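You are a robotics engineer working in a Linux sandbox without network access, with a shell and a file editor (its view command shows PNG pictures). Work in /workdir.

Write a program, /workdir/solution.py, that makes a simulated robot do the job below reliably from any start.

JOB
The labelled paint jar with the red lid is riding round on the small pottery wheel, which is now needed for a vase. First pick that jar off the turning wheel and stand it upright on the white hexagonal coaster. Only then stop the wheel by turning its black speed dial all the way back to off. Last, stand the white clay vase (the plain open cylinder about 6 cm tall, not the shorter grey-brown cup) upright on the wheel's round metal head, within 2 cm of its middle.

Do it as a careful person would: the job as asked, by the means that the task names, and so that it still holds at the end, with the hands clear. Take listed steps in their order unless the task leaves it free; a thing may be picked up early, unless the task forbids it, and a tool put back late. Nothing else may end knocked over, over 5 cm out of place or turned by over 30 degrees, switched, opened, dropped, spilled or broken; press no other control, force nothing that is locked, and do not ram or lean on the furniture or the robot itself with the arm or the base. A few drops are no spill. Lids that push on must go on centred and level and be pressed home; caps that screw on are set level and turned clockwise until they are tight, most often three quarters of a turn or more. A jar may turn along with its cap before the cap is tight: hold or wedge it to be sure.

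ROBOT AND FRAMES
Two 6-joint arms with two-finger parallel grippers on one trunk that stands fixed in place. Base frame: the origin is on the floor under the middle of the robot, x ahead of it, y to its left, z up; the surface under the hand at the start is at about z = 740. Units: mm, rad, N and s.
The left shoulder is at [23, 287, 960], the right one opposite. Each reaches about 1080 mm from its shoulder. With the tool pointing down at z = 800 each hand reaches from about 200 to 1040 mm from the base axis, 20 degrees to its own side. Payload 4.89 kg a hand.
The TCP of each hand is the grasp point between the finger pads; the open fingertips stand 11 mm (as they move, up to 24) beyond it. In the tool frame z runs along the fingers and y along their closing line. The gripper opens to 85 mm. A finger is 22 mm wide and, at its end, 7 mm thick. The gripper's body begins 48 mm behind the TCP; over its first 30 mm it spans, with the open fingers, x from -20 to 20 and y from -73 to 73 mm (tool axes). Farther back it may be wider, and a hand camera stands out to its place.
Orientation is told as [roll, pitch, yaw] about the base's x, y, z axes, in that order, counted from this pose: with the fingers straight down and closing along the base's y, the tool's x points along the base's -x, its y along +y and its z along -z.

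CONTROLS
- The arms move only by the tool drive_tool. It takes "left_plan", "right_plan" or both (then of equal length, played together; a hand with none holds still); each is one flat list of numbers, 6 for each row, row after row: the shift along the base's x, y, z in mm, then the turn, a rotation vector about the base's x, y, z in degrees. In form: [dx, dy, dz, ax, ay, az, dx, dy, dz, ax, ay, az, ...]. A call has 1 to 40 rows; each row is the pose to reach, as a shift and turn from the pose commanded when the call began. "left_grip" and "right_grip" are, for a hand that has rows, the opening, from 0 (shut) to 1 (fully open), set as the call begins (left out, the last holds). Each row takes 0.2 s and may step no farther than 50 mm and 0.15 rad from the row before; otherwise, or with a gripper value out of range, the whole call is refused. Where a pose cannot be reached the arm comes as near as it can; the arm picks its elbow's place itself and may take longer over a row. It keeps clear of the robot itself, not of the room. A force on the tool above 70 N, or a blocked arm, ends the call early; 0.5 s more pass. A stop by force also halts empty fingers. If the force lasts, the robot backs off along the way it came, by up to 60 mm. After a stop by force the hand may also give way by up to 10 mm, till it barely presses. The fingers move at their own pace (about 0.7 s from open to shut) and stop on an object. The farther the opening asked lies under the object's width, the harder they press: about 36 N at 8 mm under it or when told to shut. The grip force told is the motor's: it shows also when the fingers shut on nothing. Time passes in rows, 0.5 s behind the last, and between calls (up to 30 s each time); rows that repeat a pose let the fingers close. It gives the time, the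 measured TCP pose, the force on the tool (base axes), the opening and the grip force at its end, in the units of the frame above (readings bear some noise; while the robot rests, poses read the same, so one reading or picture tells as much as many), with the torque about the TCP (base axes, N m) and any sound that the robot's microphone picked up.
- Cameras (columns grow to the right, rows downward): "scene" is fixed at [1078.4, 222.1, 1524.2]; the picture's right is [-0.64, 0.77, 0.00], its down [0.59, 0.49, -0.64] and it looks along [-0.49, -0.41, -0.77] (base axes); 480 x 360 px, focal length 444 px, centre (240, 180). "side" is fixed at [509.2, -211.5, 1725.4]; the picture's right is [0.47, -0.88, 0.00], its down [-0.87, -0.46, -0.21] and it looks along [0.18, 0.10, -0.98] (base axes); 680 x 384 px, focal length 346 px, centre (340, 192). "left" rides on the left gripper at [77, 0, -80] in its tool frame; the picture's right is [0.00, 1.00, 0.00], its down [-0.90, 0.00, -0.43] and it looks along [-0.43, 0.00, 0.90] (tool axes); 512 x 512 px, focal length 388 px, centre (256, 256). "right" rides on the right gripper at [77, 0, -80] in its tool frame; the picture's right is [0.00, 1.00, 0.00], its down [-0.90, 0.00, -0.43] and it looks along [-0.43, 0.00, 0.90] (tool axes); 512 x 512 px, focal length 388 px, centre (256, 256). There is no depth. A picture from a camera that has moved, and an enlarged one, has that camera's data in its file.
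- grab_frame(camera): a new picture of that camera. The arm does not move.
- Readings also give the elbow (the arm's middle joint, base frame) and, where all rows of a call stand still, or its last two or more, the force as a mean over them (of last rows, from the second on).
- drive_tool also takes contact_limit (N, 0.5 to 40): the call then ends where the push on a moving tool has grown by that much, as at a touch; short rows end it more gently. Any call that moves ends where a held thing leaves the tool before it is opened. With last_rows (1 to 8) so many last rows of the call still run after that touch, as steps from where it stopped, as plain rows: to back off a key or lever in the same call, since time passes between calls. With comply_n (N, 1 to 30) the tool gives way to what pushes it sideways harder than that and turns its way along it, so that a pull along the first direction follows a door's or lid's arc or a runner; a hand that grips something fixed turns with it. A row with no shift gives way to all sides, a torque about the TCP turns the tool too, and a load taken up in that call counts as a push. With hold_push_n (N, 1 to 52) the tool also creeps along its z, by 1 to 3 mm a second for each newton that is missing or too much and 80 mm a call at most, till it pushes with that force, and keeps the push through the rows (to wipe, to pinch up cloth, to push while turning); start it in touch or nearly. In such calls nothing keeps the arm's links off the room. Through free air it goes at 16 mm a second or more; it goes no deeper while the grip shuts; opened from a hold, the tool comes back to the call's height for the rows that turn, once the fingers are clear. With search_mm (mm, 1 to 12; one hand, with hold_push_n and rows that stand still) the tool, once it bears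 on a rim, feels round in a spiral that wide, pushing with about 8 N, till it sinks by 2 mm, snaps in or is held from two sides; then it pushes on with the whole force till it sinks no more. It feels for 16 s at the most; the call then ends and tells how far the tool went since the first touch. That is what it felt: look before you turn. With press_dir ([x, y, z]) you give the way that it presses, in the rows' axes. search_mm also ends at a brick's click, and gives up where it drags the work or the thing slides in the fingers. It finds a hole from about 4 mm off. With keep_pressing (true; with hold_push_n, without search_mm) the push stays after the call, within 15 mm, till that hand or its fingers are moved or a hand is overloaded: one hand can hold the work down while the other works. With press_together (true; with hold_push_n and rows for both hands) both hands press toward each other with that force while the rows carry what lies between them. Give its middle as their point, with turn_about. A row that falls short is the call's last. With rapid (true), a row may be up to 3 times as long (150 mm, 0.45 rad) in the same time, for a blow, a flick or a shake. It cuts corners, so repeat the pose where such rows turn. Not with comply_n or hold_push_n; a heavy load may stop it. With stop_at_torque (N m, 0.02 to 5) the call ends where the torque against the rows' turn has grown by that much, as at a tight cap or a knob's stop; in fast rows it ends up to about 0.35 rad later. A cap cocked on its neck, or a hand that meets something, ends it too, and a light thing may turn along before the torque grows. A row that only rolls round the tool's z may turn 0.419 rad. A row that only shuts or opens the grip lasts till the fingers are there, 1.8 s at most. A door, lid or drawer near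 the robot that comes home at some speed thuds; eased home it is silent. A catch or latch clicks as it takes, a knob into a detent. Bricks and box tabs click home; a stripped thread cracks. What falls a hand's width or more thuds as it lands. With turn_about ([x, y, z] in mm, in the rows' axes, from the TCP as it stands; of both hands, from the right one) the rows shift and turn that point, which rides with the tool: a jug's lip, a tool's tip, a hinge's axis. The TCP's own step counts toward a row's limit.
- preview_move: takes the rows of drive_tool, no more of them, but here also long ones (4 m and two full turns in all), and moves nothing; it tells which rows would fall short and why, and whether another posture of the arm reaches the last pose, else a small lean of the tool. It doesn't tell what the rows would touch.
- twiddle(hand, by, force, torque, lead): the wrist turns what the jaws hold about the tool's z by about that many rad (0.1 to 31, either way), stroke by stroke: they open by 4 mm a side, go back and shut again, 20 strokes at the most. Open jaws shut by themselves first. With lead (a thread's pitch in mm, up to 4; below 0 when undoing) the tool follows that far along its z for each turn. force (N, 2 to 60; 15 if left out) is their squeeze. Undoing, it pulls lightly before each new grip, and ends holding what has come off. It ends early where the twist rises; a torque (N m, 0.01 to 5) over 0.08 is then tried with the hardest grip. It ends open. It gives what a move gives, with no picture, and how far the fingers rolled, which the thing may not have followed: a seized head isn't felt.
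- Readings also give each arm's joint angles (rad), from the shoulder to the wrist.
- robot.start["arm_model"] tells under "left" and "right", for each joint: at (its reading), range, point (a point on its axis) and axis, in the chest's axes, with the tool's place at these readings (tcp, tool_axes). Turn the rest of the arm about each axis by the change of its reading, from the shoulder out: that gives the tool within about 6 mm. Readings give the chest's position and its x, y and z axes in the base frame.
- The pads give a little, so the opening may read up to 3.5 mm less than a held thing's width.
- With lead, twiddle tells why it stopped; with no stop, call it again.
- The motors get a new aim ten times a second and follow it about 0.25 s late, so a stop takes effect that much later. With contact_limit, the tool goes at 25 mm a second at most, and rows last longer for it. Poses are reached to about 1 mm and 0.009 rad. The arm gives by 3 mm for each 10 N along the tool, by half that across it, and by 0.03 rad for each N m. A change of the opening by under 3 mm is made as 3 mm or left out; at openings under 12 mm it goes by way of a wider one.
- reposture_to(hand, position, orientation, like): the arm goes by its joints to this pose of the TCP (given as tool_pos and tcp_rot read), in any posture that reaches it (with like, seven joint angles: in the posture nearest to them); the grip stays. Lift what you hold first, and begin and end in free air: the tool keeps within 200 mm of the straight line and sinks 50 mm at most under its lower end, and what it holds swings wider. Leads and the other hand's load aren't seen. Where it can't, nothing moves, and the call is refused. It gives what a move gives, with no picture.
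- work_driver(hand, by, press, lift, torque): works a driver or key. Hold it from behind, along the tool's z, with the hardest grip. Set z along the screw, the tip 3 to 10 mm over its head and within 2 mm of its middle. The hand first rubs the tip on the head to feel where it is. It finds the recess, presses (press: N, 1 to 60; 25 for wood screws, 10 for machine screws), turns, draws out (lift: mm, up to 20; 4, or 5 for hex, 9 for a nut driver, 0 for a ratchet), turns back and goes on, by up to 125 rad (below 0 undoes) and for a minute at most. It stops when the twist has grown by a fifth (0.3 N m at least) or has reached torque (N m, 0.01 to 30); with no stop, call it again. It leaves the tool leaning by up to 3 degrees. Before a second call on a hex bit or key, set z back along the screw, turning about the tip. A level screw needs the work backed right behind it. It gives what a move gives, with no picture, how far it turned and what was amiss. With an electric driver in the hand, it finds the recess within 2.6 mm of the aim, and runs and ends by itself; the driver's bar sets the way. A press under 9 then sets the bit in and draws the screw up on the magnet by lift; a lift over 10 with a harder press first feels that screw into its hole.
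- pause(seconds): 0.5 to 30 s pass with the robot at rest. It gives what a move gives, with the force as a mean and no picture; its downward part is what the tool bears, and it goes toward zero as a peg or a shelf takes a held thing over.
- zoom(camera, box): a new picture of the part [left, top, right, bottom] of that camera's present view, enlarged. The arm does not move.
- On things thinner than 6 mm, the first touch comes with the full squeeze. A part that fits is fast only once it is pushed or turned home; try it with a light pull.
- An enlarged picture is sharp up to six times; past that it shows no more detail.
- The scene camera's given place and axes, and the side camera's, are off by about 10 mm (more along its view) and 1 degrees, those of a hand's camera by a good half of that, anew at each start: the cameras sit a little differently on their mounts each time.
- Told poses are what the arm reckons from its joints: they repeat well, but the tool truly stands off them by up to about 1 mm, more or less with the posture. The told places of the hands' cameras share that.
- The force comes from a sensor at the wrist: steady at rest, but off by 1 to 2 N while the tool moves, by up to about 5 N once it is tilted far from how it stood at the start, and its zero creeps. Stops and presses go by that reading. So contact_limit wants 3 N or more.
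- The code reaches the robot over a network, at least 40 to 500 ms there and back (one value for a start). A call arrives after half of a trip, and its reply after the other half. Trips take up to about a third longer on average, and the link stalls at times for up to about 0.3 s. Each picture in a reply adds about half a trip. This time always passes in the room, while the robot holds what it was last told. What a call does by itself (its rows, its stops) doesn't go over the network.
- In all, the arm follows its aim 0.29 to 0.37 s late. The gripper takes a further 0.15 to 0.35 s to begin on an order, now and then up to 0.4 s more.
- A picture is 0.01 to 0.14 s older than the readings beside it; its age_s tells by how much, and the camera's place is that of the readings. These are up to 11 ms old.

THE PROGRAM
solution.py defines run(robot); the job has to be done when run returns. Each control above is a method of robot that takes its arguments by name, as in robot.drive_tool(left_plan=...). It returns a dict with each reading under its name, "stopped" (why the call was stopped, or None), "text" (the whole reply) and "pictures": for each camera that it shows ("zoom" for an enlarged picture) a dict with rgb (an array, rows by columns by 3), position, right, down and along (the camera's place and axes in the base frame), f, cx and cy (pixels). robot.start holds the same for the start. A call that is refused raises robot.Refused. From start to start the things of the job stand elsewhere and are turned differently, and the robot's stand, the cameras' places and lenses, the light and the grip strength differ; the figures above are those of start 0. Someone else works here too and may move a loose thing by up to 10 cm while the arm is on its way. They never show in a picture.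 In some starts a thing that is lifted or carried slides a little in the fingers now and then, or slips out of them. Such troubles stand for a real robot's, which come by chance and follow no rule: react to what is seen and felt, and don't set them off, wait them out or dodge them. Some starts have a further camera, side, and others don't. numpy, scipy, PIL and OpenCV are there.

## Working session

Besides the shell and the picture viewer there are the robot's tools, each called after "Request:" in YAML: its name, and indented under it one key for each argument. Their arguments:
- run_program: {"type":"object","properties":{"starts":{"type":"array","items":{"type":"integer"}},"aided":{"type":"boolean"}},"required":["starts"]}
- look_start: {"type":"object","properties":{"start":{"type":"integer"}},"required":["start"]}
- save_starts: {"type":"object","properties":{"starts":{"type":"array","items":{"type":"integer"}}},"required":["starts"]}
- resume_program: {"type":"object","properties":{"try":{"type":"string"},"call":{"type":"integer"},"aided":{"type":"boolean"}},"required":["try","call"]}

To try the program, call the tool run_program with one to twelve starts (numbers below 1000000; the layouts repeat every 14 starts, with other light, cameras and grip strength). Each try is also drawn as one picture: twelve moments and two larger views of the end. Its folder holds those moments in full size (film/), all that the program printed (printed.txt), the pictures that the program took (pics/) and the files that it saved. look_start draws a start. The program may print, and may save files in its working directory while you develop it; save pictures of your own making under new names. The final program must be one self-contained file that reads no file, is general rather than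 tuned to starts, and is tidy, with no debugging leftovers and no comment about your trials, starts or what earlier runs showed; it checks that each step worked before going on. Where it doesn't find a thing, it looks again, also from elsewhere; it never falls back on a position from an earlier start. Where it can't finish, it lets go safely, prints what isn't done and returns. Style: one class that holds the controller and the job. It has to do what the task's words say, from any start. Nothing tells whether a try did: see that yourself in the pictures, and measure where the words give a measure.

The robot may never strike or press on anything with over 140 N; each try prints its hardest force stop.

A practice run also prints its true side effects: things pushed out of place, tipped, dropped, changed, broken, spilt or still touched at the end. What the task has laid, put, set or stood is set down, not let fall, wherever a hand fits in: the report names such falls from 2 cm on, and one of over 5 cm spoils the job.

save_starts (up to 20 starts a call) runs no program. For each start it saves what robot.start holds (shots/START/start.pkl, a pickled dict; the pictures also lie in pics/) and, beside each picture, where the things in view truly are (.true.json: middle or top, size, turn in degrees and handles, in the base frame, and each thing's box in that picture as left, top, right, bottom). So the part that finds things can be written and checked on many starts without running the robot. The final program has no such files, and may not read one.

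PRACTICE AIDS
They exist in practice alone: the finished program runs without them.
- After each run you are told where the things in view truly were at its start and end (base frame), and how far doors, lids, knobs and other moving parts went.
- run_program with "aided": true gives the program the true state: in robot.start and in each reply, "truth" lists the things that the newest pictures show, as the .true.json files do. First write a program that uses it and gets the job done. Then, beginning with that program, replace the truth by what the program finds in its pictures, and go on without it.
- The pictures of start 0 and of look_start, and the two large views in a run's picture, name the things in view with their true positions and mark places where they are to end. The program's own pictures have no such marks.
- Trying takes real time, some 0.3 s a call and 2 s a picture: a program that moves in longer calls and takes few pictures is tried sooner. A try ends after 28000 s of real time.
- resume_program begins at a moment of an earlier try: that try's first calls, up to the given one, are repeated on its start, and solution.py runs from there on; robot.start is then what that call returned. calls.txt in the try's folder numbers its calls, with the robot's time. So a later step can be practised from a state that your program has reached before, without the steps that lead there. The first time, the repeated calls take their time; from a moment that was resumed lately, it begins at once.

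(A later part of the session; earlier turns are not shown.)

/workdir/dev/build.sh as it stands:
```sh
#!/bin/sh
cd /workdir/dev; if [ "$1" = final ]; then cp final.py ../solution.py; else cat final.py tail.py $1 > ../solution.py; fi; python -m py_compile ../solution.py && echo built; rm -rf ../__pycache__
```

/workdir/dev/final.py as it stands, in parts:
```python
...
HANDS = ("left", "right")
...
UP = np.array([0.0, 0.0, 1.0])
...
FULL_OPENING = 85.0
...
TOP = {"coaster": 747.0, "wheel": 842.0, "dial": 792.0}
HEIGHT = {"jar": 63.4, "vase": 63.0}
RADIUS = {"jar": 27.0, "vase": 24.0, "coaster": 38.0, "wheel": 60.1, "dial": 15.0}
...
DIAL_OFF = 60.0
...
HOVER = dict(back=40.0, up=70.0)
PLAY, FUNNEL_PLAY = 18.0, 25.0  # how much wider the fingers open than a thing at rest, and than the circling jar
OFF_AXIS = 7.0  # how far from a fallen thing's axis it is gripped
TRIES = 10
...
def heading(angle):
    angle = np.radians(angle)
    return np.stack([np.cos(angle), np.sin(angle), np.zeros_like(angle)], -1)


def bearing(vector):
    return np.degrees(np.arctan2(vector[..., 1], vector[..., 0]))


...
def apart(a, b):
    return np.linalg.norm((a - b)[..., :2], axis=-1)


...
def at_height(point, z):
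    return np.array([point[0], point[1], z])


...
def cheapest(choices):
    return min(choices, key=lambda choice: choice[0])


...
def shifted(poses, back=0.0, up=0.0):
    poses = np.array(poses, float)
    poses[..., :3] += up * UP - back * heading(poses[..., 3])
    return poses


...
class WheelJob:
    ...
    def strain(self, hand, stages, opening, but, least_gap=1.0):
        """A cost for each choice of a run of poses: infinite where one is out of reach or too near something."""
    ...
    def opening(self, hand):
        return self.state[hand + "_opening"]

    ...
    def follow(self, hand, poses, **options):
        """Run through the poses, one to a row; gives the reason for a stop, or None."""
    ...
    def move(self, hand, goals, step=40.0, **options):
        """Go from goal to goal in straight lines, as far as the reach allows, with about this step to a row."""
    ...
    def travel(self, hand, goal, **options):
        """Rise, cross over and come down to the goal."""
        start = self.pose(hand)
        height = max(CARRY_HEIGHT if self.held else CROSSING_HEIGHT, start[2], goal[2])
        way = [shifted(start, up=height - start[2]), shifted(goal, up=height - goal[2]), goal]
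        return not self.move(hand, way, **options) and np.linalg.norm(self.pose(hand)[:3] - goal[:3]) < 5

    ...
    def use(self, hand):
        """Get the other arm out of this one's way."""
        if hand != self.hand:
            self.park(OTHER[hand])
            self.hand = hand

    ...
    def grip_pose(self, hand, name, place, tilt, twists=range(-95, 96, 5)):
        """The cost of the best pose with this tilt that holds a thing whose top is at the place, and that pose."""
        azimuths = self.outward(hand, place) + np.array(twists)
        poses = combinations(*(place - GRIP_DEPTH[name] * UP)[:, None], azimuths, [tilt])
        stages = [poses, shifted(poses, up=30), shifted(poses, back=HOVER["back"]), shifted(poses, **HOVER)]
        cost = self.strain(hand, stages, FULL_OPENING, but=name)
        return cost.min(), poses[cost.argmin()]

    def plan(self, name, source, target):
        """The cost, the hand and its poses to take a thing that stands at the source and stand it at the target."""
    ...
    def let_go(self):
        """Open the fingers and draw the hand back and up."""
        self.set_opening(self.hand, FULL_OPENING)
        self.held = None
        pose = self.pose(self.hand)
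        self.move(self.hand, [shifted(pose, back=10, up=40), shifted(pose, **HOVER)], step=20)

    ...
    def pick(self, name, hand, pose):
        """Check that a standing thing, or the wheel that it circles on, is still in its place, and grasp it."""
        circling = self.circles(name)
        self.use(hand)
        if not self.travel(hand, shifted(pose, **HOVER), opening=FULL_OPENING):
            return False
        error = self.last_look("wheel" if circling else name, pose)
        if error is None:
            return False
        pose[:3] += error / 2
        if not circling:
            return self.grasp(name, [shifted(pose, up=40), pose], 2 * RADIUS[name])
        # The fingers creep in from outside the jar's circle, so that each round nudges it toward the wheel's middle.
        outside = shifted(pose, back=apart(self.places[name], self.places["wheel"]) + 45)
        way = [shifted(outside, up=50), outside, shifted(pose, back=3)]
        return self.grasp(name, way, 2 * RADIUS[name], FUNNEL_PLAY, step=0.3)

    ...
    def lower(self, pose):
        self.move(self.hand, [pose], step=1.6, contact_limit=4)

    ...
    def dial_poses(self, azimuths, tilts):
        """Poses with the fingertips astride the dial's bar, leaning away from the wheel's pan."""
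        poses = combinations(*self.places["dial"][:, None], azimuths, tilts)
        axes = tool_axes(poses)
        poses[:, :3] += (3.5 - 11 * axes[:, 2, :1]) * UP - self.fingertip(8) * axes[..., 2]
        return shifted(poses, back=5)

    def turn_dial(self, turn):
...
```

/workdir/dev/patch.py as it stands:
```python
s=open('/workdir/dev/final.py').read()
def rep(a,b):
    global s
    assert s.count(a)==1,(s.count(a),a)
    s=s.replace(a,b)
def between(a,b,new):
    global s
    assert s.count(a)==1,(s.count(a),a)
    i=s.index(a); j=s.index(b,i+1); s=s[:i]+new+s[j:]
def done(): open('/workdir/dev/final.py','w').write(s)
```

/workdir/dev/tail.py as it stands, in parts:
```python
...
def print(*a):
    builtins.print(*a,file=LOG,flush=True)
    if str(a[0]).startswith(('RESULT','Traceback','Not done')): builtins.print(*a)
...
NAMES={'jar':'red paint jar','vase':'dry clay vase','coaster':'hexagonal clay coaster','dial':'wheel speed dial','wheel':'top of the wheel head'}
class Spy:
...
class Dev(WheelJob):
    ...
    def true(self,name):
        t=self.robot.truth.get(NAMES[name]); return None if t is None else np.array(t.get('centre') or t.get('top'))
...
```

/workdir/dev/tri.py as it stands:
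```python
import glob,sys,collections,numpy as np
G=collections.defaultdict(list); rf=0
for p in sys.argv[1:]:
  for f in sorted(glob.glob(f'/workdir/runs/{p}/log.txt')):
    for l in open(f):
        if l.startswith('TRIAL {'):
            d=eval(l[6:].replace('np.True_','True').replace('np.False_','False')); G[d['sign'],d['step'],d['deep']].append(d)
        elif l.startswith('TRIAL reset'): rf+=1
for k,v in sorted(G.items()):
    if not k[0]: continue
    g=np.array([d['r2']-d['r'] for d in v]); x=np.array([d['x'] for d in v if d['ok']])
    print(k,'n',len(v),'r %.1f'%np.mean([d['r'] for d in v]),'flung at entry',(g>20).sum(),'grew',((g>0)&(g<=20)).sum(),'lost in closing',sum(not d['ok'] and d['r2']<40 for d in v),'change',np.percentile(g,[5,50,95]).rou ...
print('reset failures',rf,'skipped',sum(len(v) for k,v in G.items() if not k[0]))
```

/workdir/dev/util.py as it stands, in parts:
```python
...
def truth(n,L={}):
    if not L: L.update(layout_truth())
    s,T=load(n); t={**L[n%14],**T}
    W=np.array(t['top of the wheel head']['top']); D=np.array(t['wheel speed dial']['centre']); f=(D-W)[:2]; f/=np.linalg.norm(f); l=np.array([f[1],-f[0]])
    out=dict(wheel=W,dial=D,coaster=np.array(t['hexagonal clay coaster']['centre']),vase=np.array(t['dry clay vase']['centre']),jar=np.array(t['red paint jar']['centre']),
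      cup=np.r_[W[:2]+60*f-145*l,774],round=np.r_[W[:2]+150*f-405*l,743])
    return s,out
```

Request:
run_program:
  starts: [82,76,78,72]
  aided: true

```text
start 82: the program ran to its end; ended at 339 s after 134 calls; force stops 0; side effects: red paint tipped; picture: runs/044_start82/film.png
truly, at the start (base frame, mm): red paint jar middle [991.0, -83.0, 872.0], turned 6.0 degrees; hexagonal clay coaster middle [668.0, 124.0, 743.0], turned 154.0 degrees; wheel speed dial middle [902.0, -10.0, 794.0], turned to 60.0 degrees (shut 0.0, open 120.0); dry clay vase middle [886.0, 214.0, 771.0], turned 98.0 degrees; top of the wheel head top [976.0, -85.0, 842.0], turned 16.0 degrees; round clay coaster middle [583.0, -265.0, 743.0], turned -135.0 degrees; lump of soft clay middle [498.0, -378.0, 766.0]; unpainted clay star middle [723.0, -264.0, 752.0], turned -135.0 degrees; clay roller middle [555.0, -442.0, 765.0], turned -135.0 degrees; canvas board middle [513.0, -399.0, 746.0], turned -135.0 degrees; damp clay bowl middle [772.0, -206.0, 762.0], turned -135.0 degrees; ware board middle [742.0, -170.0, 744.0], turned -135.0 degrees; water sprayer trigger middle [944.0, -286.0, 920.0], turned to -0.0 degrees (shut 0.0, open 20.0); water bowl middle [714.0, -452.0, 768.0], turned -135.0 degrees; water jug middle [856.0, -368.0, 812.0], turned 115.0 degrees; damp clay tile middle [762.0, -90.0, 752.0], turned -135.0 degrees
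truly, at the end (base frame, mm): red paint jar middle [1235.0, -120.0, 767.0], turned -161.0 degrees; hexagonal clay coaster middle [668.0, 124.0, 743.0], turned 154.0 degrees; wheel speed dial middle [902.0, -10.0, 794.0], turned to 60.0 degrees (shut 0.0, open 120.0); dry clay vase middle [886.0, 214.0, 771.0], turned 98.0 degrees; top of the wheel head top [976.0, -85.0, 842.0], turned 38.0 degrees; wheel head middle [976.0, -85.0, 838.0], turned to 124732.7 degrees (shut 0.0, open 180.0); mini pottery wheel middle [955.0, -64.0, 787.0], turned -135.0 degrees; kitchen scale tare button middle [968.0, 142.0, 759.0], slid to -0.0 (shut 0.0, open 2.0); damp clay cup middle [831.0, -144.0, 774.0], turned -135.0 degrees; damp clay tile middle [762.0, -90.0, 752.0], turned -135.0 degrees; kitchen scale middle [1068.0, 120.0, 749.0], turned -135.0 degrees; water sprayer trigger middle [944.0, -286.0, 920.0], turned to -0.0 degrees (shut 0.0, open 20.0); damp clay bowl middle [772.0, -206.0, 762.0], turned -135.0 degrees; ware board middle [742.0, -170.0, 744.0], turned -135.0 degrees; heat dial middle [1234.0, 110.0, 860.0], turned to 0.0 degrees (shut 0.0, open 120.0); grinding disc middle [1177.0, -41.0, 746.0], turned -135.0 degrees
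truly, parts that move: wheel speed dial turns from 0 (shut) to 120 (open) degrees: 60 at the start, 60 to 60 on the way, 60 at the end; water sprayer trigger turns from 0 (shut) to 20 (open) degrees: -0 at the start, -0 to -0 on the way, -0 at the end; wheel head turns from 0 (shut) to 180 (open) degrees: 5612.3 at the start, 5612.3 to 124733 on the way, 124733 at the end; kitchen scale tare button slides from 0 (shut) to 2 (open) mm: -0 at the start, -0 to -0 on the way, -0 at the end; heat dial turns from 0 (shut) to 120 (open) degrees: 0 at the start, 0 to 0 on the way, 0 at the end
RESULT RuntimeError('no hand can bring the jar to its place')

start 76: the program ran to its end; ended at 2921 s after 1252 calls; force stops 0; side effects: red paint tipped; picture: runs/044_start76/film.png
truly, at the start (base frame, mm): red paint jar middle [690.0, 642.0, 872.0], turned 130.0 degrees; hexagonal clay coaster middle [377.0, 395.0, 743.0], turned -98.0 degrees; wheel speed dial middle [595.0, 630.0, 794.0], turned to 60.0 degrees (shut 0.0, open 120.0); dry clay vase middle [499.0, 606.0, 771.0], turned -168.0 degrees; top of the wheel head top [700.0, 630.0, 842.0], turned 140.0 degrees; lump of soft clay middle [570.0, 85.0, 766.0]; red paint jar lid middle [690.0, 642.0, 899.0], turned 130.0 degrees; damp clay tile middle [553.0, 475.0, 752.0], turned -90.0 degrees; canvas board middle [595.0, 80.0, 746.0], turned -90.0 degrees; round clay coaster middle [550.0, 225.0, 743.0], turned -90.0 degrees; damp clay cup middle [640.0, 485.0, 774.0], turned -90.0 degrees; clay roller middle [655.0, 80.0, 765.0], turned -90.0 degrees; wheel head middle [700.0, 630.0, 838.0], turned to 2750.3 degrees (shut 0.0, open 180.0); ware board middle [595.0, 405.0, 744.0],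 turned -90.0 degrees; damp clay bowl middle [642.0, 400.0, 762.0], turned -90.0 degrees; mini pottery wheel middle [670.0, 630.0, 787.0], turned -90.0 degrees
truly, at the end (base frame, mm): red paint jar middle [862.0, 610.0, 769.0], turned -1.0 degrees; hexagonal clay coaster middle [377.0, 395.0, 743.0], turned -98.0 degrees; wheel speed dial middle [595.0, 630.0, 794.0], turned to 60.0 degrees (shut 0.0, open 120.0); dry clay vase middle [499.0, 606.0, 771.0], turned -168.0 degrees; top of the wheel head top [700.0, 630.0, 842.0], turned -137.0 degrees; pink sponge middle [750.0, -115.0, 756.0]; emery cloth middle [691.0, -200.0, 743.0], its own corners [[641.0, -174.0, 755.0], [597.0, -246.0, 744.0], [808.0, -213.0, 745.0], [774.0, -166.0, 740.0]], 100% lying open; ball stylus middle [821.0, -308.0, 745.0], turned -61.0 degrees; clay chiminea middle [665.0, -365.0, 792.0], turned -106.0 degrees; sanding sponge middle [593.0, -277.0, 753.0]; maroon paint brush middle [931.0, -151.0, 745.0], turned 96.0 degrees; sandpaper middle [828.0, -381.0, 745.0], its own corners [[777.0, -325.0, 748.0], [790.0, -478.0, 740.0], [907.0, -422.0, 742.0], [853.0, -284.0, 755.0]], 100% lying open; steel modelling tool middle [756.0, -419.0, 743.0], turned 91.0 degrees; paper towel middle [656.0, -404.0, 740.0], its own corners [[583.0, -325.0, 740.0], [591.0, -508.0, 740.0], [746.0, -496.0, 740.0], [710.0, -284.0, 740.0]], 100% lying open; clay roller middle [655.0, 80.0, 765.0], turned -90.0 degrees; tall clay pot middle [672.0, -460.0, 761.0], turned -90.0 degrees
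truly, parts that move: wheel speed dial turns from 0 (shut) to 120 (open) degrees: 60 at the start, 60 to 60 on the way, 60 at the end; wheel head turns from 0 (shut) to 180 (open) degrees: 2750.3 at the start, 2750.3 to 1.04791e+06 on the way, 1.04791e+06 at the end; kitchen scale tare button slides from 0 (shut) to 2 (open) mm: -0 at the start, -0 to -0 on the way, -0 at the end; water sprayer trigger turns from 0 (shut) to 20 (open) degrees: -0 at the start, -0 to -0 on the way, -0 at the end; heat dial turns from 0 (shut) to 120 (open) degrees: 0 at the start, 0 to 0 on the way, 0 at the end; power knob turns from 0 (shut) to 70 (open) degrees: 0 at the start, 0 to 0 on the way, 0 at the end; dryer door turns from 0 (shut) to 115 (open) degrees: 0 at the start, 0 to 0 on the way, 0 at the end; ink pad lid turns from 0 (shut) to 180 (open) degrees: 180 at the start, 180 to 180 on the way, 180 at the end
RESULT RuntimeError('the jar was not found')

start 78: the program ran to its end; ended at 1549 s after 597 calls; force stops 0; side effects: red paint tipped; red paint was dropped, not set down; picture: runs/044_start78/film.png
truly, at the start (base frame, mm): red paint jar middle [982.0, -70.0, 872.0], turned 67.0 degrees; hexagonal clay coaster middle [681.0, 84.0, 743.0], turned -57.0 degrees; wheel speed dial middle [902.0, -11.0, 794.0], turned to 60.0 degrees (shut 0.0, open 120.0); dry clay vase middle [847.0, 362.0, 771.0], turned -58.0 degrees; top of the wheel head top [976.0, -85.0, 842.0], turned 77.0 degrees; round clay coaster middle [583.0, -266.0, 743.0], turned -135.0 degrees; lump of soft clay middle [498.0, -379.0, 766.0]; unpainted clay star middle [723.0, -264.0, 752.0], turned -135.0 degrees; canvas board middle [513.0, -400.0, 746.0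], turned -135.0 degrees; ware board middle [742.0, -170.0, 744.0], turned -135.0 degrees; damp clay bowl middle [772.0, -206.0, 762.0], turned -135.0 degrees; clay roller middle [555.0, -442.0, 765.0], turned -135.0 degrees; damp clay tile middle [762.0, -90.0, 752.0], turned -135.0 degrees; damp clay cup middle [831.0, -145.0, 774.0], turned -135.0 degrees; water sprayer trigger middle [944.0, -286.0, 920.0], turned to -0.0 degrees (shut 0.0, open 20.0); water bowl middle [714.0, -453.0, 768.0], turned -135.0 degrees
truly, at the end (base frame, mm): red paint jar middle [975.0, 71.0, 778.0], turned 130.0 degrees; hexagonal clay coaster middle [681.0, 84.0, 743.0], turned -57.0 degrees; wheel speed dial middle [901.0, -11.0, 794.0], turned to 60.0 degrees (shut 0.0, open 120.0); dry clay vase middle [847.0, 362.0, 771.0], turned -58.0 degrees; top of the wheel head top [976.0, -86.0, 842.0], turned 9.0 degrees; red paint jar lid middle [992.0, 89.0, 790.0], turned 130.0 degrees; kitchen scale tare button middle [968.0, 143.0, 759.0], slid to -0.0 (shut 0.0, open 2.0); kitchen scale middle [1068.0, 120.0, 749.0], turned -135.0 degrees; heat dial middle [1234.0, 110.0, 860.0], turned to 0.0 degrees (shut 0.0, open 120.0); wheel head middle [976.0, -86.0, 838.0], turned to 560303.9 degrees (shut 0.0, open 180.0); lump of soft clay middle [498.0, -379.0, 766.0]; clay roller middle [555.0, -442.0, 765.0], turned -135.0 degrees; mini pottery wheel middle [955.0, -65.0, 787.0], turned -135.0 degrees; canvas board middle [513.0, -400.0, 746.0], turned -135.0 degrees; power knob middle [1234.0, 110.0, 788.0], turned to 0.0 degrees (shut 0.0, open 70.0); pink sponge middle [484.0, -647.0, 756.0]
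truly, parts that move: wheel speed dial turns from 0 (shut) to 120 (open) degrees: 60 at the start, 57.9 to 60.2 on the way, 60 at the end; water sprayer trigger turns from 0 (shut) to 20 (open) degrees: -0 at the start, -0 to -0 on the way, -0 at the end; wheel head turns from 0 (shut) to 180 (open) degrees: 5655.5 at the start, 5655.5 to 560304 on the way, 560304 at the end; kitchen scale tare button slides from 0 (shut) to 2 (open) mm: -0 at the start, -0 to -0 on the way, -0 at the end; top drawer slides from 0 (shut) to 304 (open) mm: 0 at the start, 0 to 0 on the way, 0 at the end; heat dial turns from 0 (shut) to 120 (open) degrees: 0 at the start, 0 to 0 on the way, 0 at the end; power knob turns from 0 (shut) to 70 (open) degrees: 0 at the start, 0 to 0 on the way, 0 at the end
RESULT RuntimeError('no hand can bring the jar to its place')

start 72: the program ran to its end; ended at 1321 s after 557 calls; force stops 0; side effects: none; picture: runs/044_start72/film.png
truly, at the start (base frame, mm): red paint jar middle [696.0, 595.0, 872.0], turned 105.0 degrees; hexagonal clay coaster middle [324.0, 312.0, 743.0], turned -161.0 degrees; wheel speed dial middle [595.0, 580.0, 794.0], turned to 60.0 degrees (shut 0.0, open 120.0); dry clay vase middle [489.0, 608.0, 771.0], turned -36.0 degrees; top of the wheel head top [700.0, 580.0, 842.0], turned 115.0 degrees; lump of soft clay middle [570.0, 34.0, 766.0]; clay roller middle [655.0, 30.0, 765.0], turned -90.0 degrees; canvas board middle [595.0, 30.0, 746.0], turned -90.0 degrees; round clay coaster middle [550.0, 175.0, 743.0], turned -90.0 degrees; damp clay tile middle [553.0, 425.0, 752.0], turned -90.0 degrees; red paint jar lid middle [696.0, 595.0, 899.0], turned 105.0 degrees; damp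 clay cup middle [640.0, 435.0, 774.0], turned -90.0 degrees; wooden modelling spatula middle [765.0, 33.0, 742.0], turned 0.0 degrees; water bowl middle [775.0, 135.0, 768.0], turned -90.0 degrees; care card middle [765.0, -60.0, 740.0], its own corners [[699.0, -94.0, 740.0], [826.0, -103.0, 740.0], [831.0, -27.0, 740.0], [704.0, -18.0, 740.0]], 100% lying open; wheel head middle [700.0, 580.0, 838.0], turned to 2725.1 degrees (shut 0.0, open 180.0)
truly, at the end (base frame, mm): red paint jar middle [699.0, 581.0, 872.0], turned -96.0 degrees; hexagonal clay coaster middle [324.0, 312.0, 743.0], turned -161.0 degrees; wheel speed dial middle [595.0, 580.0, 794.0], turned to 60.0 degrees (shut 0.0, open 120.0); dry clay vase middle [489.0, 608.0, 771.0], turned -36.0 degrees; top of the wheel head top [700.0, 580.0, 842.0], turned -108.0 degrees; red paint jar lid middle [699.0, 581.0, 899.0], turned -96.0 degrees; wheel head middle [700.0, 580.0, 838.0], turned to 478421.9 degrees (shut 0.0, open 180.0); mini pottery wheel middle [671.0, 580.0, 787.0], turned -90.0 degrees; water sprayer trigger middle [815.0, 432.0, 920.0], turned to -0.0 degrees (shut 0.0, open 20.0); damp clay cup middle [631.0, 412.0, 774.0], turned -77.0 degrees; damp clay tile middle [549.0, 423.0, 752.0], turned -89.0 degrees; water sprayer middle [843.0, 420.0, 852.0], turned -23.0 degrees; kitchen scale tare button middle [534.0, 735.0, 759.0], slid to -0.0 (shut 0.0, open 2.0); mini pottery wheel cord middle [874.0, 563.0, 757.0]; damp clay bowl middle [638.0, 349.0, 762.0], turned -89.0 degrees; mini pottery wheel plug middle [943.0, 540.0, 852.0], turned -90.0 degrees
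truly, parts that move: wheel speed dial turns from 0 (shut) to 120 (open) degrees: 60 at the start, 60 to 60 on the way, 60 at the end; wheel head turns from 0 (shut) to 180 (open) degrees: 2725.1 at the start, 2725.1 to 478422 on the way, 478422 at the end; water sprayer trigger turns from 0 (shut) to 20 (open) degrees: -0 at the start, -0 to -0 on the way, -0 at the end; kitchen scale tare button slides from 0 (shut) to 2 (open) mm: -0 at the start, -0 to -0 on the way, -0 at the end; heat dial turns from 0 (shut) to 120 (open) degrees: 0 at the start, 0 to 0 on the way, 0 at the end; power knob turns from 0 (shut) to 70 (open) degrees: 0 at the start, 0 to 0 on the way, 0 at the end; dryer door turns from 0 (shut) to 115 (open) degrees: 0 at the start, 0 to 0 on the way, 0 at the end; top drawer slides from 0 (shut) to 304 (open) mm: 0 at the start, 0 to 0 on the way, 0 at the end
RESULT RuntimeError('the jar is not on the middle of the wheel')
```

```bash
cd /workdir; python dev/tri.py '044*'
```

```text
(-1, 1.5, 3.5) n 16 r 13.8 flung at entry 7 grew 0 lost in closing 0 change [-4.2 -2.4 86.7] x [-12.  -7.  -3.  16.  18.]
(1, 1.5, 3.5) n 7 r 13.4 flung at entry 0 grew 3 lost in closing 0 change [-4.  -2.8 11.5] x [-12. -12.  -8.  13.  15.]
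(1, 5, 3.5) n 15 r 13.1 flung at entry 0 grew 11 lost in closing 0 change [-3.8  6.7 10.7] x [-23. -12.  -8.   2.   9.]
reset failures 17 skipped 27
```

```bash
cd /workdir; for f in runs/044*/log.txt; do echo $f; grep TRIAL $f | sed "s/TRIAL //; s/[{}' ]//g; s/sign://; s/step:/s/; s/deep:3.5,//; s/np.True_/ok/; s/np.False_/NO/; s/,ok://; s/resetfailed/RF/; s/,op:[0-9.None]*//" | tr '\n' ' ' | cut -c1-1500; echo; done
```

```text
runs/044_start72/log.txt
-1,s1.5,r:15.7,r2:14.2,x:-12.0True RF99 0,s1.5,r:2.2,r2:2.7,x:3.1True 0,s1.5,r:8.2,r2:8.4,x:11.0True 1,s5,r:11.7,r2:21.1,x:-11.5True RF39.7 0,s1.5,r:2.2,r2:2.2,x:-1.2True 0,s5,r:10.8,r2:11.2,x:1.4True 1,s5,r:12.0,r2:25.9,x:-23.3True RF34.2 0,s1.5,r:5.8,r2:5.0,x:6.4True 1,s1.5,r:11.4,r2:24.0,x:-11.8True 1,s5,r:11.4,r2:19.6,x:-13.0True RF56.9 0,s5,r:3.6,r2:3.8,x:5.3True 0,s5,r:9.9,r2:9.3,x:-0.3True RF36.7 iforbit()>18:print(RF,orbit());recover() 

runs/044_start76/log.txt
-1,s1.5,r:15.7,r2:11.7,x:16.2True 1,s1.5,r:13.5,r2:10.1,x:10.9True -1,s1.5,r:14.6,r2:11.3,x:-3.3True 1,s5,r:12.2,r2:9.1,x:6.7True -1,s1.5,r:13.4,r2:8.8,x:-3.6True -1,s1.5,r:14.6,r2:99,x:NoneFalse 0,s1.5,r:0.0,r2:0.0,x:3.6True RF36.3 0,s1.5,r:1.0,r2:0.5,x:3.9True 1,s5,r:13.2,r2:20.2,x:-10.3True 1,s5,r:12.4,r2:9.6,x:-7.6True RF38.4 0,s1.5,r:0.0,r2:0.0,x:2.7True -1,s1.5,r:14.9,r2:11.7,x:17.6True 1,s1.5,r:12.0,r2:21.1,x:-7.7True -1,s1.5,r:13.0,r2:99,x:NoneFalse 0,s1.5,r:1.0,r2:1.4,x:1.4True -1,s1.5,r:12.4,r2:99,x:NoneFalse 0,s1.5,r:0.0,r2:0.0,x:2.6True 0,s5,r:8.6,r2:9.0,x:11.7True RF38.2 0,s1.5,r:4.2,r2:4.8,x:-2.7True 0,s1.5,r:6.4,r2:5.9,x:-2.6True -1,s1.5,r:13.6,r2:99,x:NoneFalse 0,s1.5,r:2.2,r2:2.1,x:4.7True -1,s1.5,r:14.2,r2:10.1,x:-3.2True 1,s1.5,r:13.6,r2:21.8,x:-12.4True RF38.9 0,s5,r:4.1,r2:4.5,x:0.6True RF30.5 0,s5,r:2.0,r2:1.8,x:2.7True 1,s5,r:13.0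,r2:9.2,x:-6.8True 0,s5,r:6.1,r2:6.3,x:9.4True RF38.6 0,s1.5,r:1.0,r2:1.2,x:0.9True 1,s5,r:13.6,r2:20.3,x:-5.0True 1,s1.5,r:14.0,r2:10.3,x:-2.0True -1,s1.5,r:13.0,r2:9.3,x:2.2True 1,s1.5,r:14.1,r2:10.0,x:-8.6True 1,s5,r:13.5,r2:21.2,x:-6.4True -1,s1.5,r:13.5,r2:99,x:NoneFalse 0,s5,r:4.2,r2:3.8,x:0.4True 1,s1.5,r:15.0,r2:12.2,x:14.9True 1,s5,r:13.0,r2:20.3,x:-6.9True -1,s1.5,r:14.4,r2:11.1,x:-5.3True RF39.2 iforbit()>18:print(RF,orbit());recover() 

runs/044_start78/log.txt
1,s5,r:15.8,r2:19.6,x:-9.5True RF26.9 0,s1.5,r:1.0,r2:1.2,x:3.0True 1,s5,r:12.4,r2:19.9,x:-7.5True -1,s1.5,r:13.0,r2:9.7,x:-6.2True RF21.4 0,s1.5,r:2.0,r2:2.5,x:4.3True -1,s1.5,r:12.8,r2:99,x:NoneFalse 0,s1.5,r:2.0,r2:1.7,x:0.6True RF38.8 0,s1.5,r:2.2,r2:2.1,x:3.1True 0,s5,r:5.0,r2:5.4,x:2.5True RF43.6 iforbit()>18:print(RF,orbit());recover() 

runs/044_start82/log.txt
1,s5,r:15.0,r2:20.0,x:-7.6True -1,s1.5,r:12.0,r2:99,x:NoneFalse 0,s1.5,r:1.0,r2:1.4,x:2.2True 1,s5,r:14.2,r2:20.1,x:-7.0True 1,s5,r:13.0,r2:9.1,x:8.6True RF37.0 iforbit()>18:print(RF,orbit());recover() 
```

```bash
cd /workdir/dev; cat > p18.py <<'E'
from patch import *
rep("""PLAY, FUNNEL_PLAY = 18.0, 25.0  # how much wider the fingers open than a thing at rest, and than the circling jar
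""","""PLAY = 18.0  # how much wider than a thing at rest the fingers open
SIDESTEP = 3.5  # how far to the left of the wheel's middle the fingers come in
""")
rep("""        outside = shifted(pose, back=apart(self.places[name], self.places["wheel"]) + 45)
""","""        # The wheel turns anticlockwise: the jar glances off the right finger, but would run head-on into the left one.
        pose[:3] += SIDESTEP * heading(pose[3] + 90)
        outside = shifted(pose, back=apart(self.places[name], self.places["wheel"]) + 45)
""")
rep("2 * RADIUS[name], FUNNEL_PLAY, step=0.3)","2 * RADIUS[name], play=FULL_OPENING, step=0.3)")
done()
E
python p18.py; cat > exp35.py <<'E'

class Trials(Dev):
    def dial_on(self):
        off = bearing(self.places["wheel"] - self.places["dial"]) + DIAL_OFF
        now=self.robot.truth[NAMES['dial']]['now']; tilts = np.arange(25, 56, 2.5)
        stages = [self.dial_poses([a], tilts) for a in np.linspace(off, off-60, 5)]
        c,hand=cheapest((self.strain(h, stages+[shifted(stages[0],back=30,up=40)], 12, but="dial").min(),h) for h in HANDS)
        t=tilts[self.strain(hand, stages+[shifted(stages[0],back=30,up=40)], 12, but="dial").argmin()]
        p=self.dial_poses([off-now],[t])[0]; self.use(hand)
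        self.travel(hand,shifted(p,back=30,up=40),opening=24); self.move(hand,[p],step=8); self.set_opening(hand,0)
        self.follow(hand,self.dial_poses(np.r_[np.arange(off-now,off-61,-5),off-61.5,off-61.5],[t]))
        self.set_opening(hand,15); self.move(hand,[shifted(self.pose(hand),back=35,up=35)],step=15)
    def set_opening(self,hand,opening):
        if opening==0: self.before=self.orbit()
        super().set_opening(hand,opening)
        if opening==0: self.off=self.true('jar')-self.pose(hand)[:3]; self.closed=self.opening(hand)
    def orbit(self): return round(float(apart(self.true('jar'),self.W)),1) if self.true('jar')[2]>865 and self.robot.truth[NAMES['jar']]['tilt']<10 else 99
    def run(self):
        rng=np.random.default_rng(int(self.robot.start['left_tool_pos'][0]*10))
        self.W=W=self.true('wheel').astype(float); self.places['dial']=at_height(self.true('dial'),TOP['dial'])
        self.places['coaster']=at_height(self.true('coaster'),747); self.places['vase']=at_height(self.true('vase'),803)
        top=W+HEIGHT['jar']*UP
        for k in range(N):
            self.places['wheel']=W+np.r_[rng.normal(0,1.2,2),0]; self.places['jar']=self.true('jar')*[1,1,0]+top*[0,0,1]; r=self.orbit()
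            c,hand,pose,_=self.plan('jar',self.places['wheel']+HEIGHT['jar']*UP,self.places['coaster']+HEIGHT['jar']*UP)
            if np.isinf(c): c,pose,hand=min([(*self.grip_pose(h,'jar',self.places['wheel']+HEIGHT['jar']*UP,t),h) for h in HANDS for t in (40,45,50)],key=lambda c:c[0])
            fw,side=heading(pose[3]),heading(pose[3]+90); self.off=np.zeros(3); self.closed=self.before=None
            ok=self.pick('jar',hand,pose.copy())
            print('TRIAL',dict(r=r,r2=self.before,e=round(float((self.pose(hand)[:3]-W)@side),1),x=round(float(self.off@fw),1),op=self.closed,ok=bool(ok),dial=self.robot.truth[NAMES['dial']]['now']))
            self.places['wheel']=W
            if k==N-1: break
            if ok:
                here=self.pose(hand); here[:3]+=(W+30*UP-self.true('jar')); self.move(hand,[shifted(here,up=8)],step=10); self.lower(shifted(here,up=-3)); self.let_go()
            if self.orbit()>40: print('TRIAL lost'); break
            for _ in range(3):
                if self.robot.truth[NAMES['dial']]['now']>2: self.turn_dial(self.robot.truth[NAMES['dial']]['now'])
            self.use(hand); p=pose.copy(); p[:2]=self.true('jar')[:2]
            self.travel(hand,shifted(p,**HOVER),opening=85); self.move(hand,[shifted(p,up=40),p],step=15); self.set_opening(hand,0)
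            p[:2]=(W-(rng.choice(RS)+1.2)*fw-self.off)[:2]
            self.move(hand,[p],step=5); self.let_go(); self.dial_on()
        print('RESULT trials',k+1)
N=11; RS=[15.6,15.6,15.6,15.6,22,28]
def run(robot):
    j=Trials(Spy(robot))
    try: j.run()
    except Exception as e: print('RESULT',repr(e)); print(' '+traceback.format_exc())
E
sh build.sh exp35.py
```

```text
built
```

Request:
run_program:
  starts: [82,76,78,72,79,81]
  aided: true

```text
start 82: the program ran to its end; ended at 1430 s after 376 calls; force stops 0; side effects: red paint is still touched; picture: runs/045_start82/film.png
truly, at the start (base frame, mm): red paint jar middle [991.0, -83.0, 872.0], turned 6.0 degrees; hexagonal clay coaster middle [668.0, 124.0, 743.0], turned 154.0 degrees; wheel speed dial middle [902.0, -10.0, 794.0], turned to 60.0 degrees (shut 0.0, open 120.0); dry clay vase middle [886.0, 214.0, 771.0], turned 98.0 degrees; top of the wheel head top [976.0, -85.0, 842.0], turned 16.0 degrees; round clay coaster middle [583.0, -265.0, 743.0], turned -135.0 degrees; lump of soft clay middle [498.0, -378.0, 766.0]; unpainted clay star middle [723.0, -264.0, 752.0], turned -135.0 degrees; clay roller middle [555.0, -442.0, 765.0], turned -135.0 degrees; canvas board middle [513.0, -399.0, 746.0], turned -135.0 degrees; damp clay bowl middle [772.0, -206.0, 762.0], turned -135.0 degrees; ware board middle [742.0, -170.0, 744.0], turned -135.0 degrees; water sprayer trigger middle [944.0, -286.0, 920.0], turned to -0.0 degrees (shut 0.0, open 20.0); water bowl middle [714.0, -452.0, 768.0], turned -135.0 degrees; water jug middle [856.0, -368.0, 812.0], turned 115.0 degrees; damp clay tile middle [762.0, -90.0, 752.0], turned -135.0 degrees
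truly, at the end (base frame, mm): red paint jar middle [985.0, -79.0, 902.0], turned 66.0 degrees; hexagonal clay coaster middle [668.0, 124.0, 743.0], turned 154.0 degrees; wheel speed dial middle [902.0, -8.0, 794.0], turned to 60.0 degrees (shut 0.0, open 120.0); dry clay vase middle [886.0, 214.0, 771.0], turned 98.0 degrees; top of the wheel head top [975.0, -83.0, 842.0], turned 18.0 degrees; red paint jar lid middle [985.0, -79.0, 929.0], turned 66.0 degrees; wheel head middle [975.0, -83.0, 838.0], turned to 366993.9 degrees (shut 0.0, open 180.0); mini pottery wheel middle [955.0, -62.0, 787.0], turned -136.0 degrees; damp clay cup middle [831.0, -144.0, 774.0], turned -135.0 degrees; water sprayer trigger middle [944.0, -286.0, 920.0], turned to -0.0 degrees (shut 0.0, open 20.0); mini pottery wheel cord middle [1086.0, -219.0, 757.0]; water sprayer middle [965.0, -307.0, 852.0], turned -45.0 degrees; mini pottery wheel plug middle [1119.0, -285.0, 852.0], turned -135.0 degrees; damp clay tile middle [762.0, -90.0, 752.0], turned -135.0 degrees; grinding disc middle [1177.0, -41.0, 746.0], turned -135.0 degrees; kitchen scale tare button middle [968.0, 142.0, 759.0], slid to -0.0 (shut 0.0, open 2.0)
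truly, parts that move: wheel speed dial turns from 0 (shut) to 120 (open) degrees: 60 at the start, -0 to 61.1 on the way, 60 at the end; water sprayer trigger turns from 0 (shut) to 20 (open) degrees: -0 at the start, -0 to -0 on the way, -0 at the end; wheel head turns from 0 (shut) to 180 (open) degrees: 5907.5 at the start, 5907.5 to 366994 on the way, 366994 at the end; kitchen scale tare button slides from 0 (shut) to 2 (open) mm: -0 at the start, -0 to -0 on the way, -0 at the end
RESULT trials 11

start 76: the program ran to its end; ended at 1062 s after 304 calls; force stops 0; side effects: none; picture: runs/045_start76/film.png
truly, at the start (base frame, mm): red paint jar middle [690.0, 642.0, 872.0], turned 130.0 degrees; hexagonal clay coaster middle [377.0, 395.0, 743.0], turned -98.0 degrees; wheel speed dial middle [595.0, 630.0, 794.0], turned to 60.0 degrees (shut 0.0, open 120.0); dry clay vase middle [499.0, 606.0, 771.0], turned -168.0 degrees; top of the wheel head top [700.0, 630.0, 842.0], turned 140.0 degrees; lump of soft clay middle [570.0, 85.0, 766.0]; red paint jar lid middle [690.0, 642.0, 899.0], turned 130.0 degrees; damp clay tile middle [553.0, 475.0, 752.0], turned -90.0 degrees; canvas board middle [595.0, 80.0, 746.0], turned -90.0 degrees; round clay coaster middle [550.0, 225.0, 743.0], turned -90.0 degrees; damp clay cup middle [640.0, 485.0, 774.0], turned -90.0 degrees; clay roller middle [655.0, 80.0, 765.0], turned -90.0 degrees; wheel head middle [700.0, 630.0, 838.0], turned to 2750.3 degrees (shut 0.0, open 180.0); ware board middle [595.0, 405.0, 744.0], turned -90.0 degrees; damp clay bowl middle [642.0, 400.0, 762.0], turned -90.0 degrees; mini pottery wheel middle [670.0, 630.0, 787.0], turned -90.0 degrees
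truly, at the end (base frame, mm): red paint jar middle [845.0, 537.0, 770.0], turned -92.0 degrees; hexagonal clay coaster middle [377.0, 395.0, 743.0], turned -98.0 degrees; wheel speed dial middle [595.0, 629.0, 794.0], turned to 60.0 degrees (shut 0.0, open 120.0); dry clay vase middle [499.0, 606.0, 771.0], turned -168.0 degrees; top of the wheel head top [700.0, 630.0, 842.0], turned 30.0 degrees; wheel head middle [700.0, 630.0, 838.0], turned to 278760.0 degrees (shut 0.0, open 180.0); mini pottery wheel middle [670.0, 629.0, 787.0], turned -90.0 degrees; water sprayer trigger middle [819.0, 465.0, 920.0], turned to -0.0 degrees (shut 0.0, open 20.0); damp clay cup middle [640.0, 485.0, 774.0], turned -90.0 degrees; red paint jar lid middle [845.0, 537.0, 797.0], turned -92.0 degrees; damp clay tile middle [553.0, 475.0, 752.0], turned -90.0 degrees; water sprayer middle [850.0, 465.0, 852.0], turned 0.0 degrees; mini pottery wheel plug middle [943.0, 590.0, 852.0], turned -90.0 degrees; damp clay bowl middle [642.0, 400.0, 762.0], turned -90.0 degrees; kitchen scale tare button middle [534.0, 785.0, 759.0], slid to -0.0 (shut 0.0, open 2.0); mini pottery wheel cord middle [874.0, 613.0, 757.0]
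truly, parts that move: wheel speed dial turns from 0 (shut) to 120 (open) degrees: 60 at the start, -0 to 61.9 on the way, 60 at the end; wheel head turns from 0 (shut) to 180 (open) degrees: 2750.3 at the start, 2750.3 to 278760 on the way, 278760 at the end; kitchen scale tare button slides from 0 (shut) to 2 (open) mm: -0 at the start, -0 to -0 on the way, -0 at the end; water sprayer trigger turns from 0 (shut) to 20 (open) degrees: -0 at the start, -0 to -0 on the way, -0 at the end
RESULT trials 9

start 78: the program ran to its end; ended at 1376 s after 368 calls; force stops 0; side effects: red paint is still touched; red paint/cap is still touched; picture: runs/045_start78/film.png
truly, at the start (base frame, mm): red paint jar middle [982.0, -70.0, 872.0], turned 67.0 degrees; hexagonal clay coaster middle [681.0, 84.0, 743.0], turned -57.0 degrees; wheel speed dial middle [902.0, -11.0, 794.0], turned to 60.0 degrees (shut 0.0, open 120.0); dry clay vase middle [847.0, 362.0, 771.0], turned -58.0 degrees; top of the wheel head top [976.0, -85.0, 842.0], turned 77.0 degrees; round clay coaster middle [583.0, -266.0, 743.0], turned -135.0 degrees; lump of soft clay middle [498.0, -379.0, 766.0]; unpainted clay star middle [723.0, -264.0, 752.0], turned -135.0 degrees; canvas board middle [513.0, -400.0, 746.0], turned -135.0 degrees; ware board middle [742.0, -170.0, 744.0], turned -135.0 degrees; damp clay bowl middle [772.0, -206.0, 762.0], turned -135.0 degrees; clay roller middle [555.0, -442.0, 765.0], turned -135.0 degrees; damp clay tile middle [762.0, -90.0, 752.0], turned -135.0 degrees; damp clay cup middle [831.0, -145.0, 774.0], turned -135.0 degrees; water sprayer trigger middle [944.0, -286.0, 920.0], turned to -0.0 degrees (shut 0.0, open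 20.0); water bowl middle [714.0, -453.0, 768.0], turned -135.0 degrees
truly, at the end (base frame, mm): red paint jar middle [965.0, -83.0, 902.0], turned 120.0 degrees; hexagonal clay coaster middle [681.0, 84.0, 743.0], turned -57.0 degrees; wheel speed dial middle [902.0, -10.0, 794.0], turned to 60.0 degrees (shut 0.0, open 120.0); dry clay vase middle [847.0, 362.0, 771.0], turned -58.0 degrees; top of the wheel head top [976.0, -85.0, 842.0], turned 143.0 degrees; red paint jar lid middle [965.0, -83.0, 929.0], turned 120.0 degrees; wheel head middle [976.0, -85.0, 838.0], turned to 356318.2 degrees (shut 0.0, open 180.0); mini pottery wheel middle [955.0, -64.0, 787.0], turned -135.0 degrees; damp clay cup middle [831.0, -145.0, 774.0], turned -135.0 degrees; water sprayer trigger middle [944.0, -286.0, 920.0], turned to -0.0 degrees (shut 0.0, open 20.0); mini pottery wheel cord middle [1087.0, -220.0, 757.0]; water sprayer middle [965.0, -308.0, 852.0], turned -45.0 degrees; mini pottery wheel plug middle [1119.0, -285.0, 852.0], turned -135.0 degrees; damp clay tile middle [762.0, -90.0, 752.0], turned -135.0 degrees; grinding disc middle [1177.0, -42.0, 746.0], turned -135.0 degrees; kitchen scale tare button middle [968.0, 142.0, 759.0], slid to -0.0 (shut 0.0, open 2.0)
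truly, parts that move: wheel speed dial turns from 0 (shut) to 120 (open) degrees: 60 at the start, -0 to 61.5 on the way, 60 at the end; water sprayer trigger turns from 0 (shut) to 20 (open) degrees: -0 at the start, -0 to -0 on the way, -0 at the end; wheel head turns from 0 (shut) to 180 (open) degrees: 5968.7 at the start, 5968.7 to 356318 on the way, 356318 at the end; kitchen scale tare button slides from 0 (shut) to 2 (open) mm: -0 at the start, -0 to -0 on the way, -0 at the end
RESULT trials 11

start 72: the program ran to its end; ended at 1101 s after 318 calls; force stops 0; side effects: red paint tipped; picture: runs/045_start72/film.png
truly, at the start (base frame, mm): red paint jar middle [696.0, 595.0, 872.0], turned 105.0 degrees; hexagonal clay coaster middle [324.0, 312.0, 743.0], turned -161.0 degrees; wheel speed dial middle [595.0, 580.0, 794.0], turned to 60.0 degrees (shut 0.0, open 120.0); dry clay vase middle [489.0, 608.0, 771.0], turned -36.0 degrees; top of the wheel head top [700.0, 580.0, 842.0], turned 115.0 degrees; lump of soft clay middle [570.0, 34.0, 766.0]; clay roller middle [655.0, 30.0, 765.0], turned -90.0 degrees; canvas board middle [595.0, 30.0, 746.0], turned -90.0 degrees; round clay coaster middle [550.0, 175.0, 743.0], turned -90.0 degrees; damp clay tile middle [553.0, 425.0, 752.0], turned -90.0 degrees; red paint jar lid middle [696.0, 595.0, 899.0], turned 105.0 degrees; damp clay cup middle [640.0, 435.0, 774.0], turned -90.0 degrees; wooden modelling spatula middle [765.0, 33.0, 742.0], turned 0.0 degrees; water bowl middle [775.0, 135.0, 768.0], turned -90.0 degrees; care card middle [765.0, -60.0, 740.0], its own corners [[699.0, -94.0, 740.0], [826.0, -103.0, 740.0], [831.0, -27.0, 740.0], [704.0, -18.0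, 740.0]], 100% lying open; wheel head middle [700.0, 580.0, 838.0], turned to 2725.1 degrees (shut 0.0, open 180.0)
truly, at the end (base frame, mm): red paint jar middle [773.0, 378.0, 767.0], turned -21.0 degrees; hexagonal clay coaster middle [324.0, 312.0, 743.0], turned -161.0 degrees; wheel speed dial middle [595.0, 581.0, 794.0], turned to 60.0 degrees (shut 0.0, open 120.0); dry clay vase middle [489.0, 608.0, 771.0], turned -36.0 degrees; top of the wheel head top [700.0, 580.0, 842.0], turned -35.0 degrees; wheel head middle [700.0, 580.0, 838.0], turned to 294534.8 degrees (shut 0.0, open 180.0); mini pottery wheel middle [670.0, 580.0, 787.0], turned -90.0 degrees; damp clay cup middle [640.0, 435.0, 774.0], turned -90.0 degrees; water sprayer trigger middle [820.0, 415.0, 920.0], turned to -0.0 degrees (shut 0.0, open 20.0); damp clay tile middle [553.0, 425.0, 752.0], turned -90.0 degrees; damp clay bowl middle [642.0, 350.0, 762.0], turned -90.0 degrees; water sprayer middle [850.0, 415.0, 852.0], turned 0.0 degrees; kitchen scale tare button middle [534.0, 735.0, 759.0], slid to -0.0 (shut 0.0, open 2.0); ware board middle [595.0, 355.0, 744.0], turned -90.0 degrees; mini pottery wheel cord middle [874.0, 563.0, 757.0]; red paint jar lid middle [764.0, 353.0, 767.0], turned -21.0 degrees
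truly, parts that move: wheel speed dial turns from 0 (shut) to 120 (open) degrees: 60 at the start, -0 to 61.2 on the way, 60 at the end; wheel head turns from 0 (shut) to 180 (open) degrees: 2725.1 at the start, 2725.1 to 294535 on the way, 294535 at the end; water sprayer trigger turns from 0 (shut) to 20 (open) degrees: -0 at the start, -0 to -0 on the way, -0 at the end; kitchen scale tare button slides from 0 (shut) to 2 (open) mm: -0 at the start, -0 to -0 on the way, -0 at the end
RESULT trials 10

start 79: the program ran to its end; ended at 1630 s after 385 calls; force stops 0; side effects: red paint is still touched; picture: runs/045_start79/film.png
truly, at the start (base frame, mm): red paint jar middle [1025.0, -42.0, 872.0], turned 31.0 degrees; hexagonal clay coaster middle [581.0, -73.0, 743.0], turned 53.0 degrees; wheel speed dial middle [937.0, 25.0, 794.0], turned to 60.0 degrees (shut 0.0, open 120.0); dry clay vase middle [1019.0, 385.0, 771.0], turned -16.0 degrees; top of the wheel head top [1011.0, -49.0, 842.0], turned 41.0 degrees; round clay coaster middle [619.0, -230.0, 743.0], turned -135.0 degrees; lump of soft clay middle [533.0, -343.0, 766.0]; unpainted clay star middle [758.0, -229.0, 752.0], turned -135.0 degrees; canvas board middle [548.0, -364.0, 746.0], turned -135.0 degrees; clay roller middle [590.0, -407.0, 765.0], turned -135.0 degrees; damp clay bowl middle [808.0, -171.0, 762.0], turned -135.0 degrees; ware board middle [778.0, -134.0, 744.0], turned -135.0 degrees; damp clay tile middle [798.0, -55.0, 752.0], turned -135.0 degrees; water bowl middle [750.0, -417.0, 768.0], turned -135.0 degrees; damp clay cup middle [866.0, -109.0, 774.0], turned -135.0 degrees; water jug middle [891.0, -332.0, 812.0], turned 115.0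 degrees
truly, at the end (base frame, mm): red paint jar middle [1022.0, -44.0, 902.0], turned -172.0 degrees; hexagonal clay coaster middle [581.0, -73.0, 743.0], turned 53.0 degrees; wheel speed dial middle [937.0, 25.0, 794.0], turned to 60.0 degrees (shut 0.0, open 120.0); dry clay vase middle [1019.0, 385.0, 771.0], turned -16.0 degrees; top of the wheel head top [1011.0, -49.0, 842.0], turned 122.0 degrees; red paint jar lid middle [1022.0, -44.0, 929.0], turned -172.0 degrees; wheel head middle [1011.0, -49.0, 838.0], turned to 401657.3 degrees (shut 0.0, open 180.0); mini pottery wheel middle [990.0, -28.0, 787.0], turned -135.0 degrees; damp clay cup middle [866.0, -109.0, 774.0], turned -135.0 degrees; water sprayer trigger middle [979.0, -251.0, 920.0], turned to -0.0 degrees (shut 0.0, open 20.0); mini pottery wheel cord middle [1122.0, -184.0, 757.0]; water sprayer middle [1001.0, -272.0, 852.0], turned -45.0 degrees; mini pottery wheel plug middle [1155.0, -250.0, 852.0], turned -135.0 degrees; damp clay tile middle [798.0, -55.0, 752.0], turned -135.0 degrees; grinding disc middle [1213.0, -6.0, 746.0], turned -135.0 degrees; kitchen scale tare button middle [1003.0, 177.0, 759.0], slid to -0.0 (shut 0.0, open 2.0)
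truly, parts that move: wheel speed dial turns from 0 (shut) to 120 (open) degrees: 60 at the start, -0 to 61.8 on the way, 60 at the end; wheel head turns from 0 (shut) to 180 (open) degrees: 5860.7 at the start, 5860.7 to 401657 on the way, 401657 at the end; water sprayer trigger turns from 0 (shut) to 20 (open) degrees: -0 at the start, -0 to -0 on the way, -0 at the end; kitchen scale tare button slides from 0 (shut) to 2 (open) mm: -0 at the start, -0 to -0 on the way, -0 at the end
RESULT trials 11

start 81: the program ran to its end; ended at 1385 s after 368 calls; force stops 0; side effects: red paint is still touched; picture: runs/045_start81/film.png
truly, at the start (base frame, mm): red paint jar middle [981.0, -100.0, 872.0], turned -69.0 degrees; hexagonal clay coaster middle [508.0, -68.0, 743.0], turned -90.0 degrees; wheel speed dial middle [902.0, -11.0, 794.0], turned to 60.0 degrees (shut 0.0, open 120.0); dry clay vase middle [617.0, 164.0, 771.0], turned 90.0 degrees; top of the wheel head top [976.0, -85.0, 842.0], turned -59.0 degrees; round clay coaster middle [583.0, -266.0, 743.0], turned -135.0 degrees; lump of soft clay middle [498.0, -379.0, 766.0]; canvas board middle [513.0, -400.0, 746.0], turned -135.0 degrees; unpainted clay star middle [723.0, -264.0, 752.0], turned -135.0 degrees; clay roller middle [555.0, -442.0, 765.0], turned -135.0 degrees; ware board middle [742.0, -170.0, 744.0], turned -135.0 degrees; damp clay bowl middle [772.0, -206.0, 762.0], turned -135.0 degrees; damp clay tile middle [762.0, -90.0, 752.0], turned -135.0 degrees; damp clay cup middle [831.0, -145.0, 774.0], turned -135.0 degrees; water bowl middle [714.0, -453.0, 768.0], turned -135.0 degrees
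truly, at the end (base frame, mm): red paint jar middle [966.0, -84.0, 901.0], turned 69.0 degrees; hexagonal clay coaster middle [508.0, -68.0, 743.0], turned -90.0 degrees; wheel speed dial middle [901.0, -11.0, 794.0], turned to 60.0 degrees (shut 0.0, open 120.0); dry clay vase middle [617.0, 164.0, 771.0], turned 90.0 degrees; top of the wheel head top [976.0, -85.0, 842.0], turned 144.0 degrees; red paint jar lid middle [966.0, -84.0, 928.0], turned 69.0 degrees; wheel head middle [976.0, -85.0, 838.0], turned to 357399.0 degrees (shut 0.0, open 180.0); mini pottery wheel middle [955.0, -64.0, 787.0], turned -135.0 degrees; water sprayer trigger middle [944.0, -286.0, 920.0], turned to -0.0 degrees (shut 0.0, open 20.0); damp clay cup middle [831.0, -145.0, 774.0], turned -135.0 degrees; mini pottery wheel cord middle [1087.0, -220.0, 757.0]; water sprayer middle [965.0, -308.0, 852.0], turned -45.0 degrees; damp clay tile middle [762.0, -90.0, 752.0], turned -135.0 degrees; grinding disc middle [1177.0, -42.0, 746.0], turned -135.0 degrees; kitchen scale tare button middle [968.0, 142.0, 759.0], slid to -0.0 (shut 0.0, open 2.0); kitchen scale middle [1068.0, 120.0, 749.0], turned -135.0 degrees
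truly, parts that move: wheel speed dial turns from 0 (shut) to 120 (open) degrees: 60 at the start, -0 to 61.7 on the way, 60 at the end; wheel head turns from 0 (shut) to 180 (open) degrees: 5907.5 at the start, 5907.5 to 357399 on the way, 357399 at the end; water sprayer trigger turns from 0 (shut) to 20 (open) degrees: -0 at the start, -0 to -0 on the way, -0 at the end; kitchen scale tare button slides from 0 (shut) to 2 (open) mm: -0 at the start, -0 to -0 on the way, -0 at the end
RESULT trials 11
```

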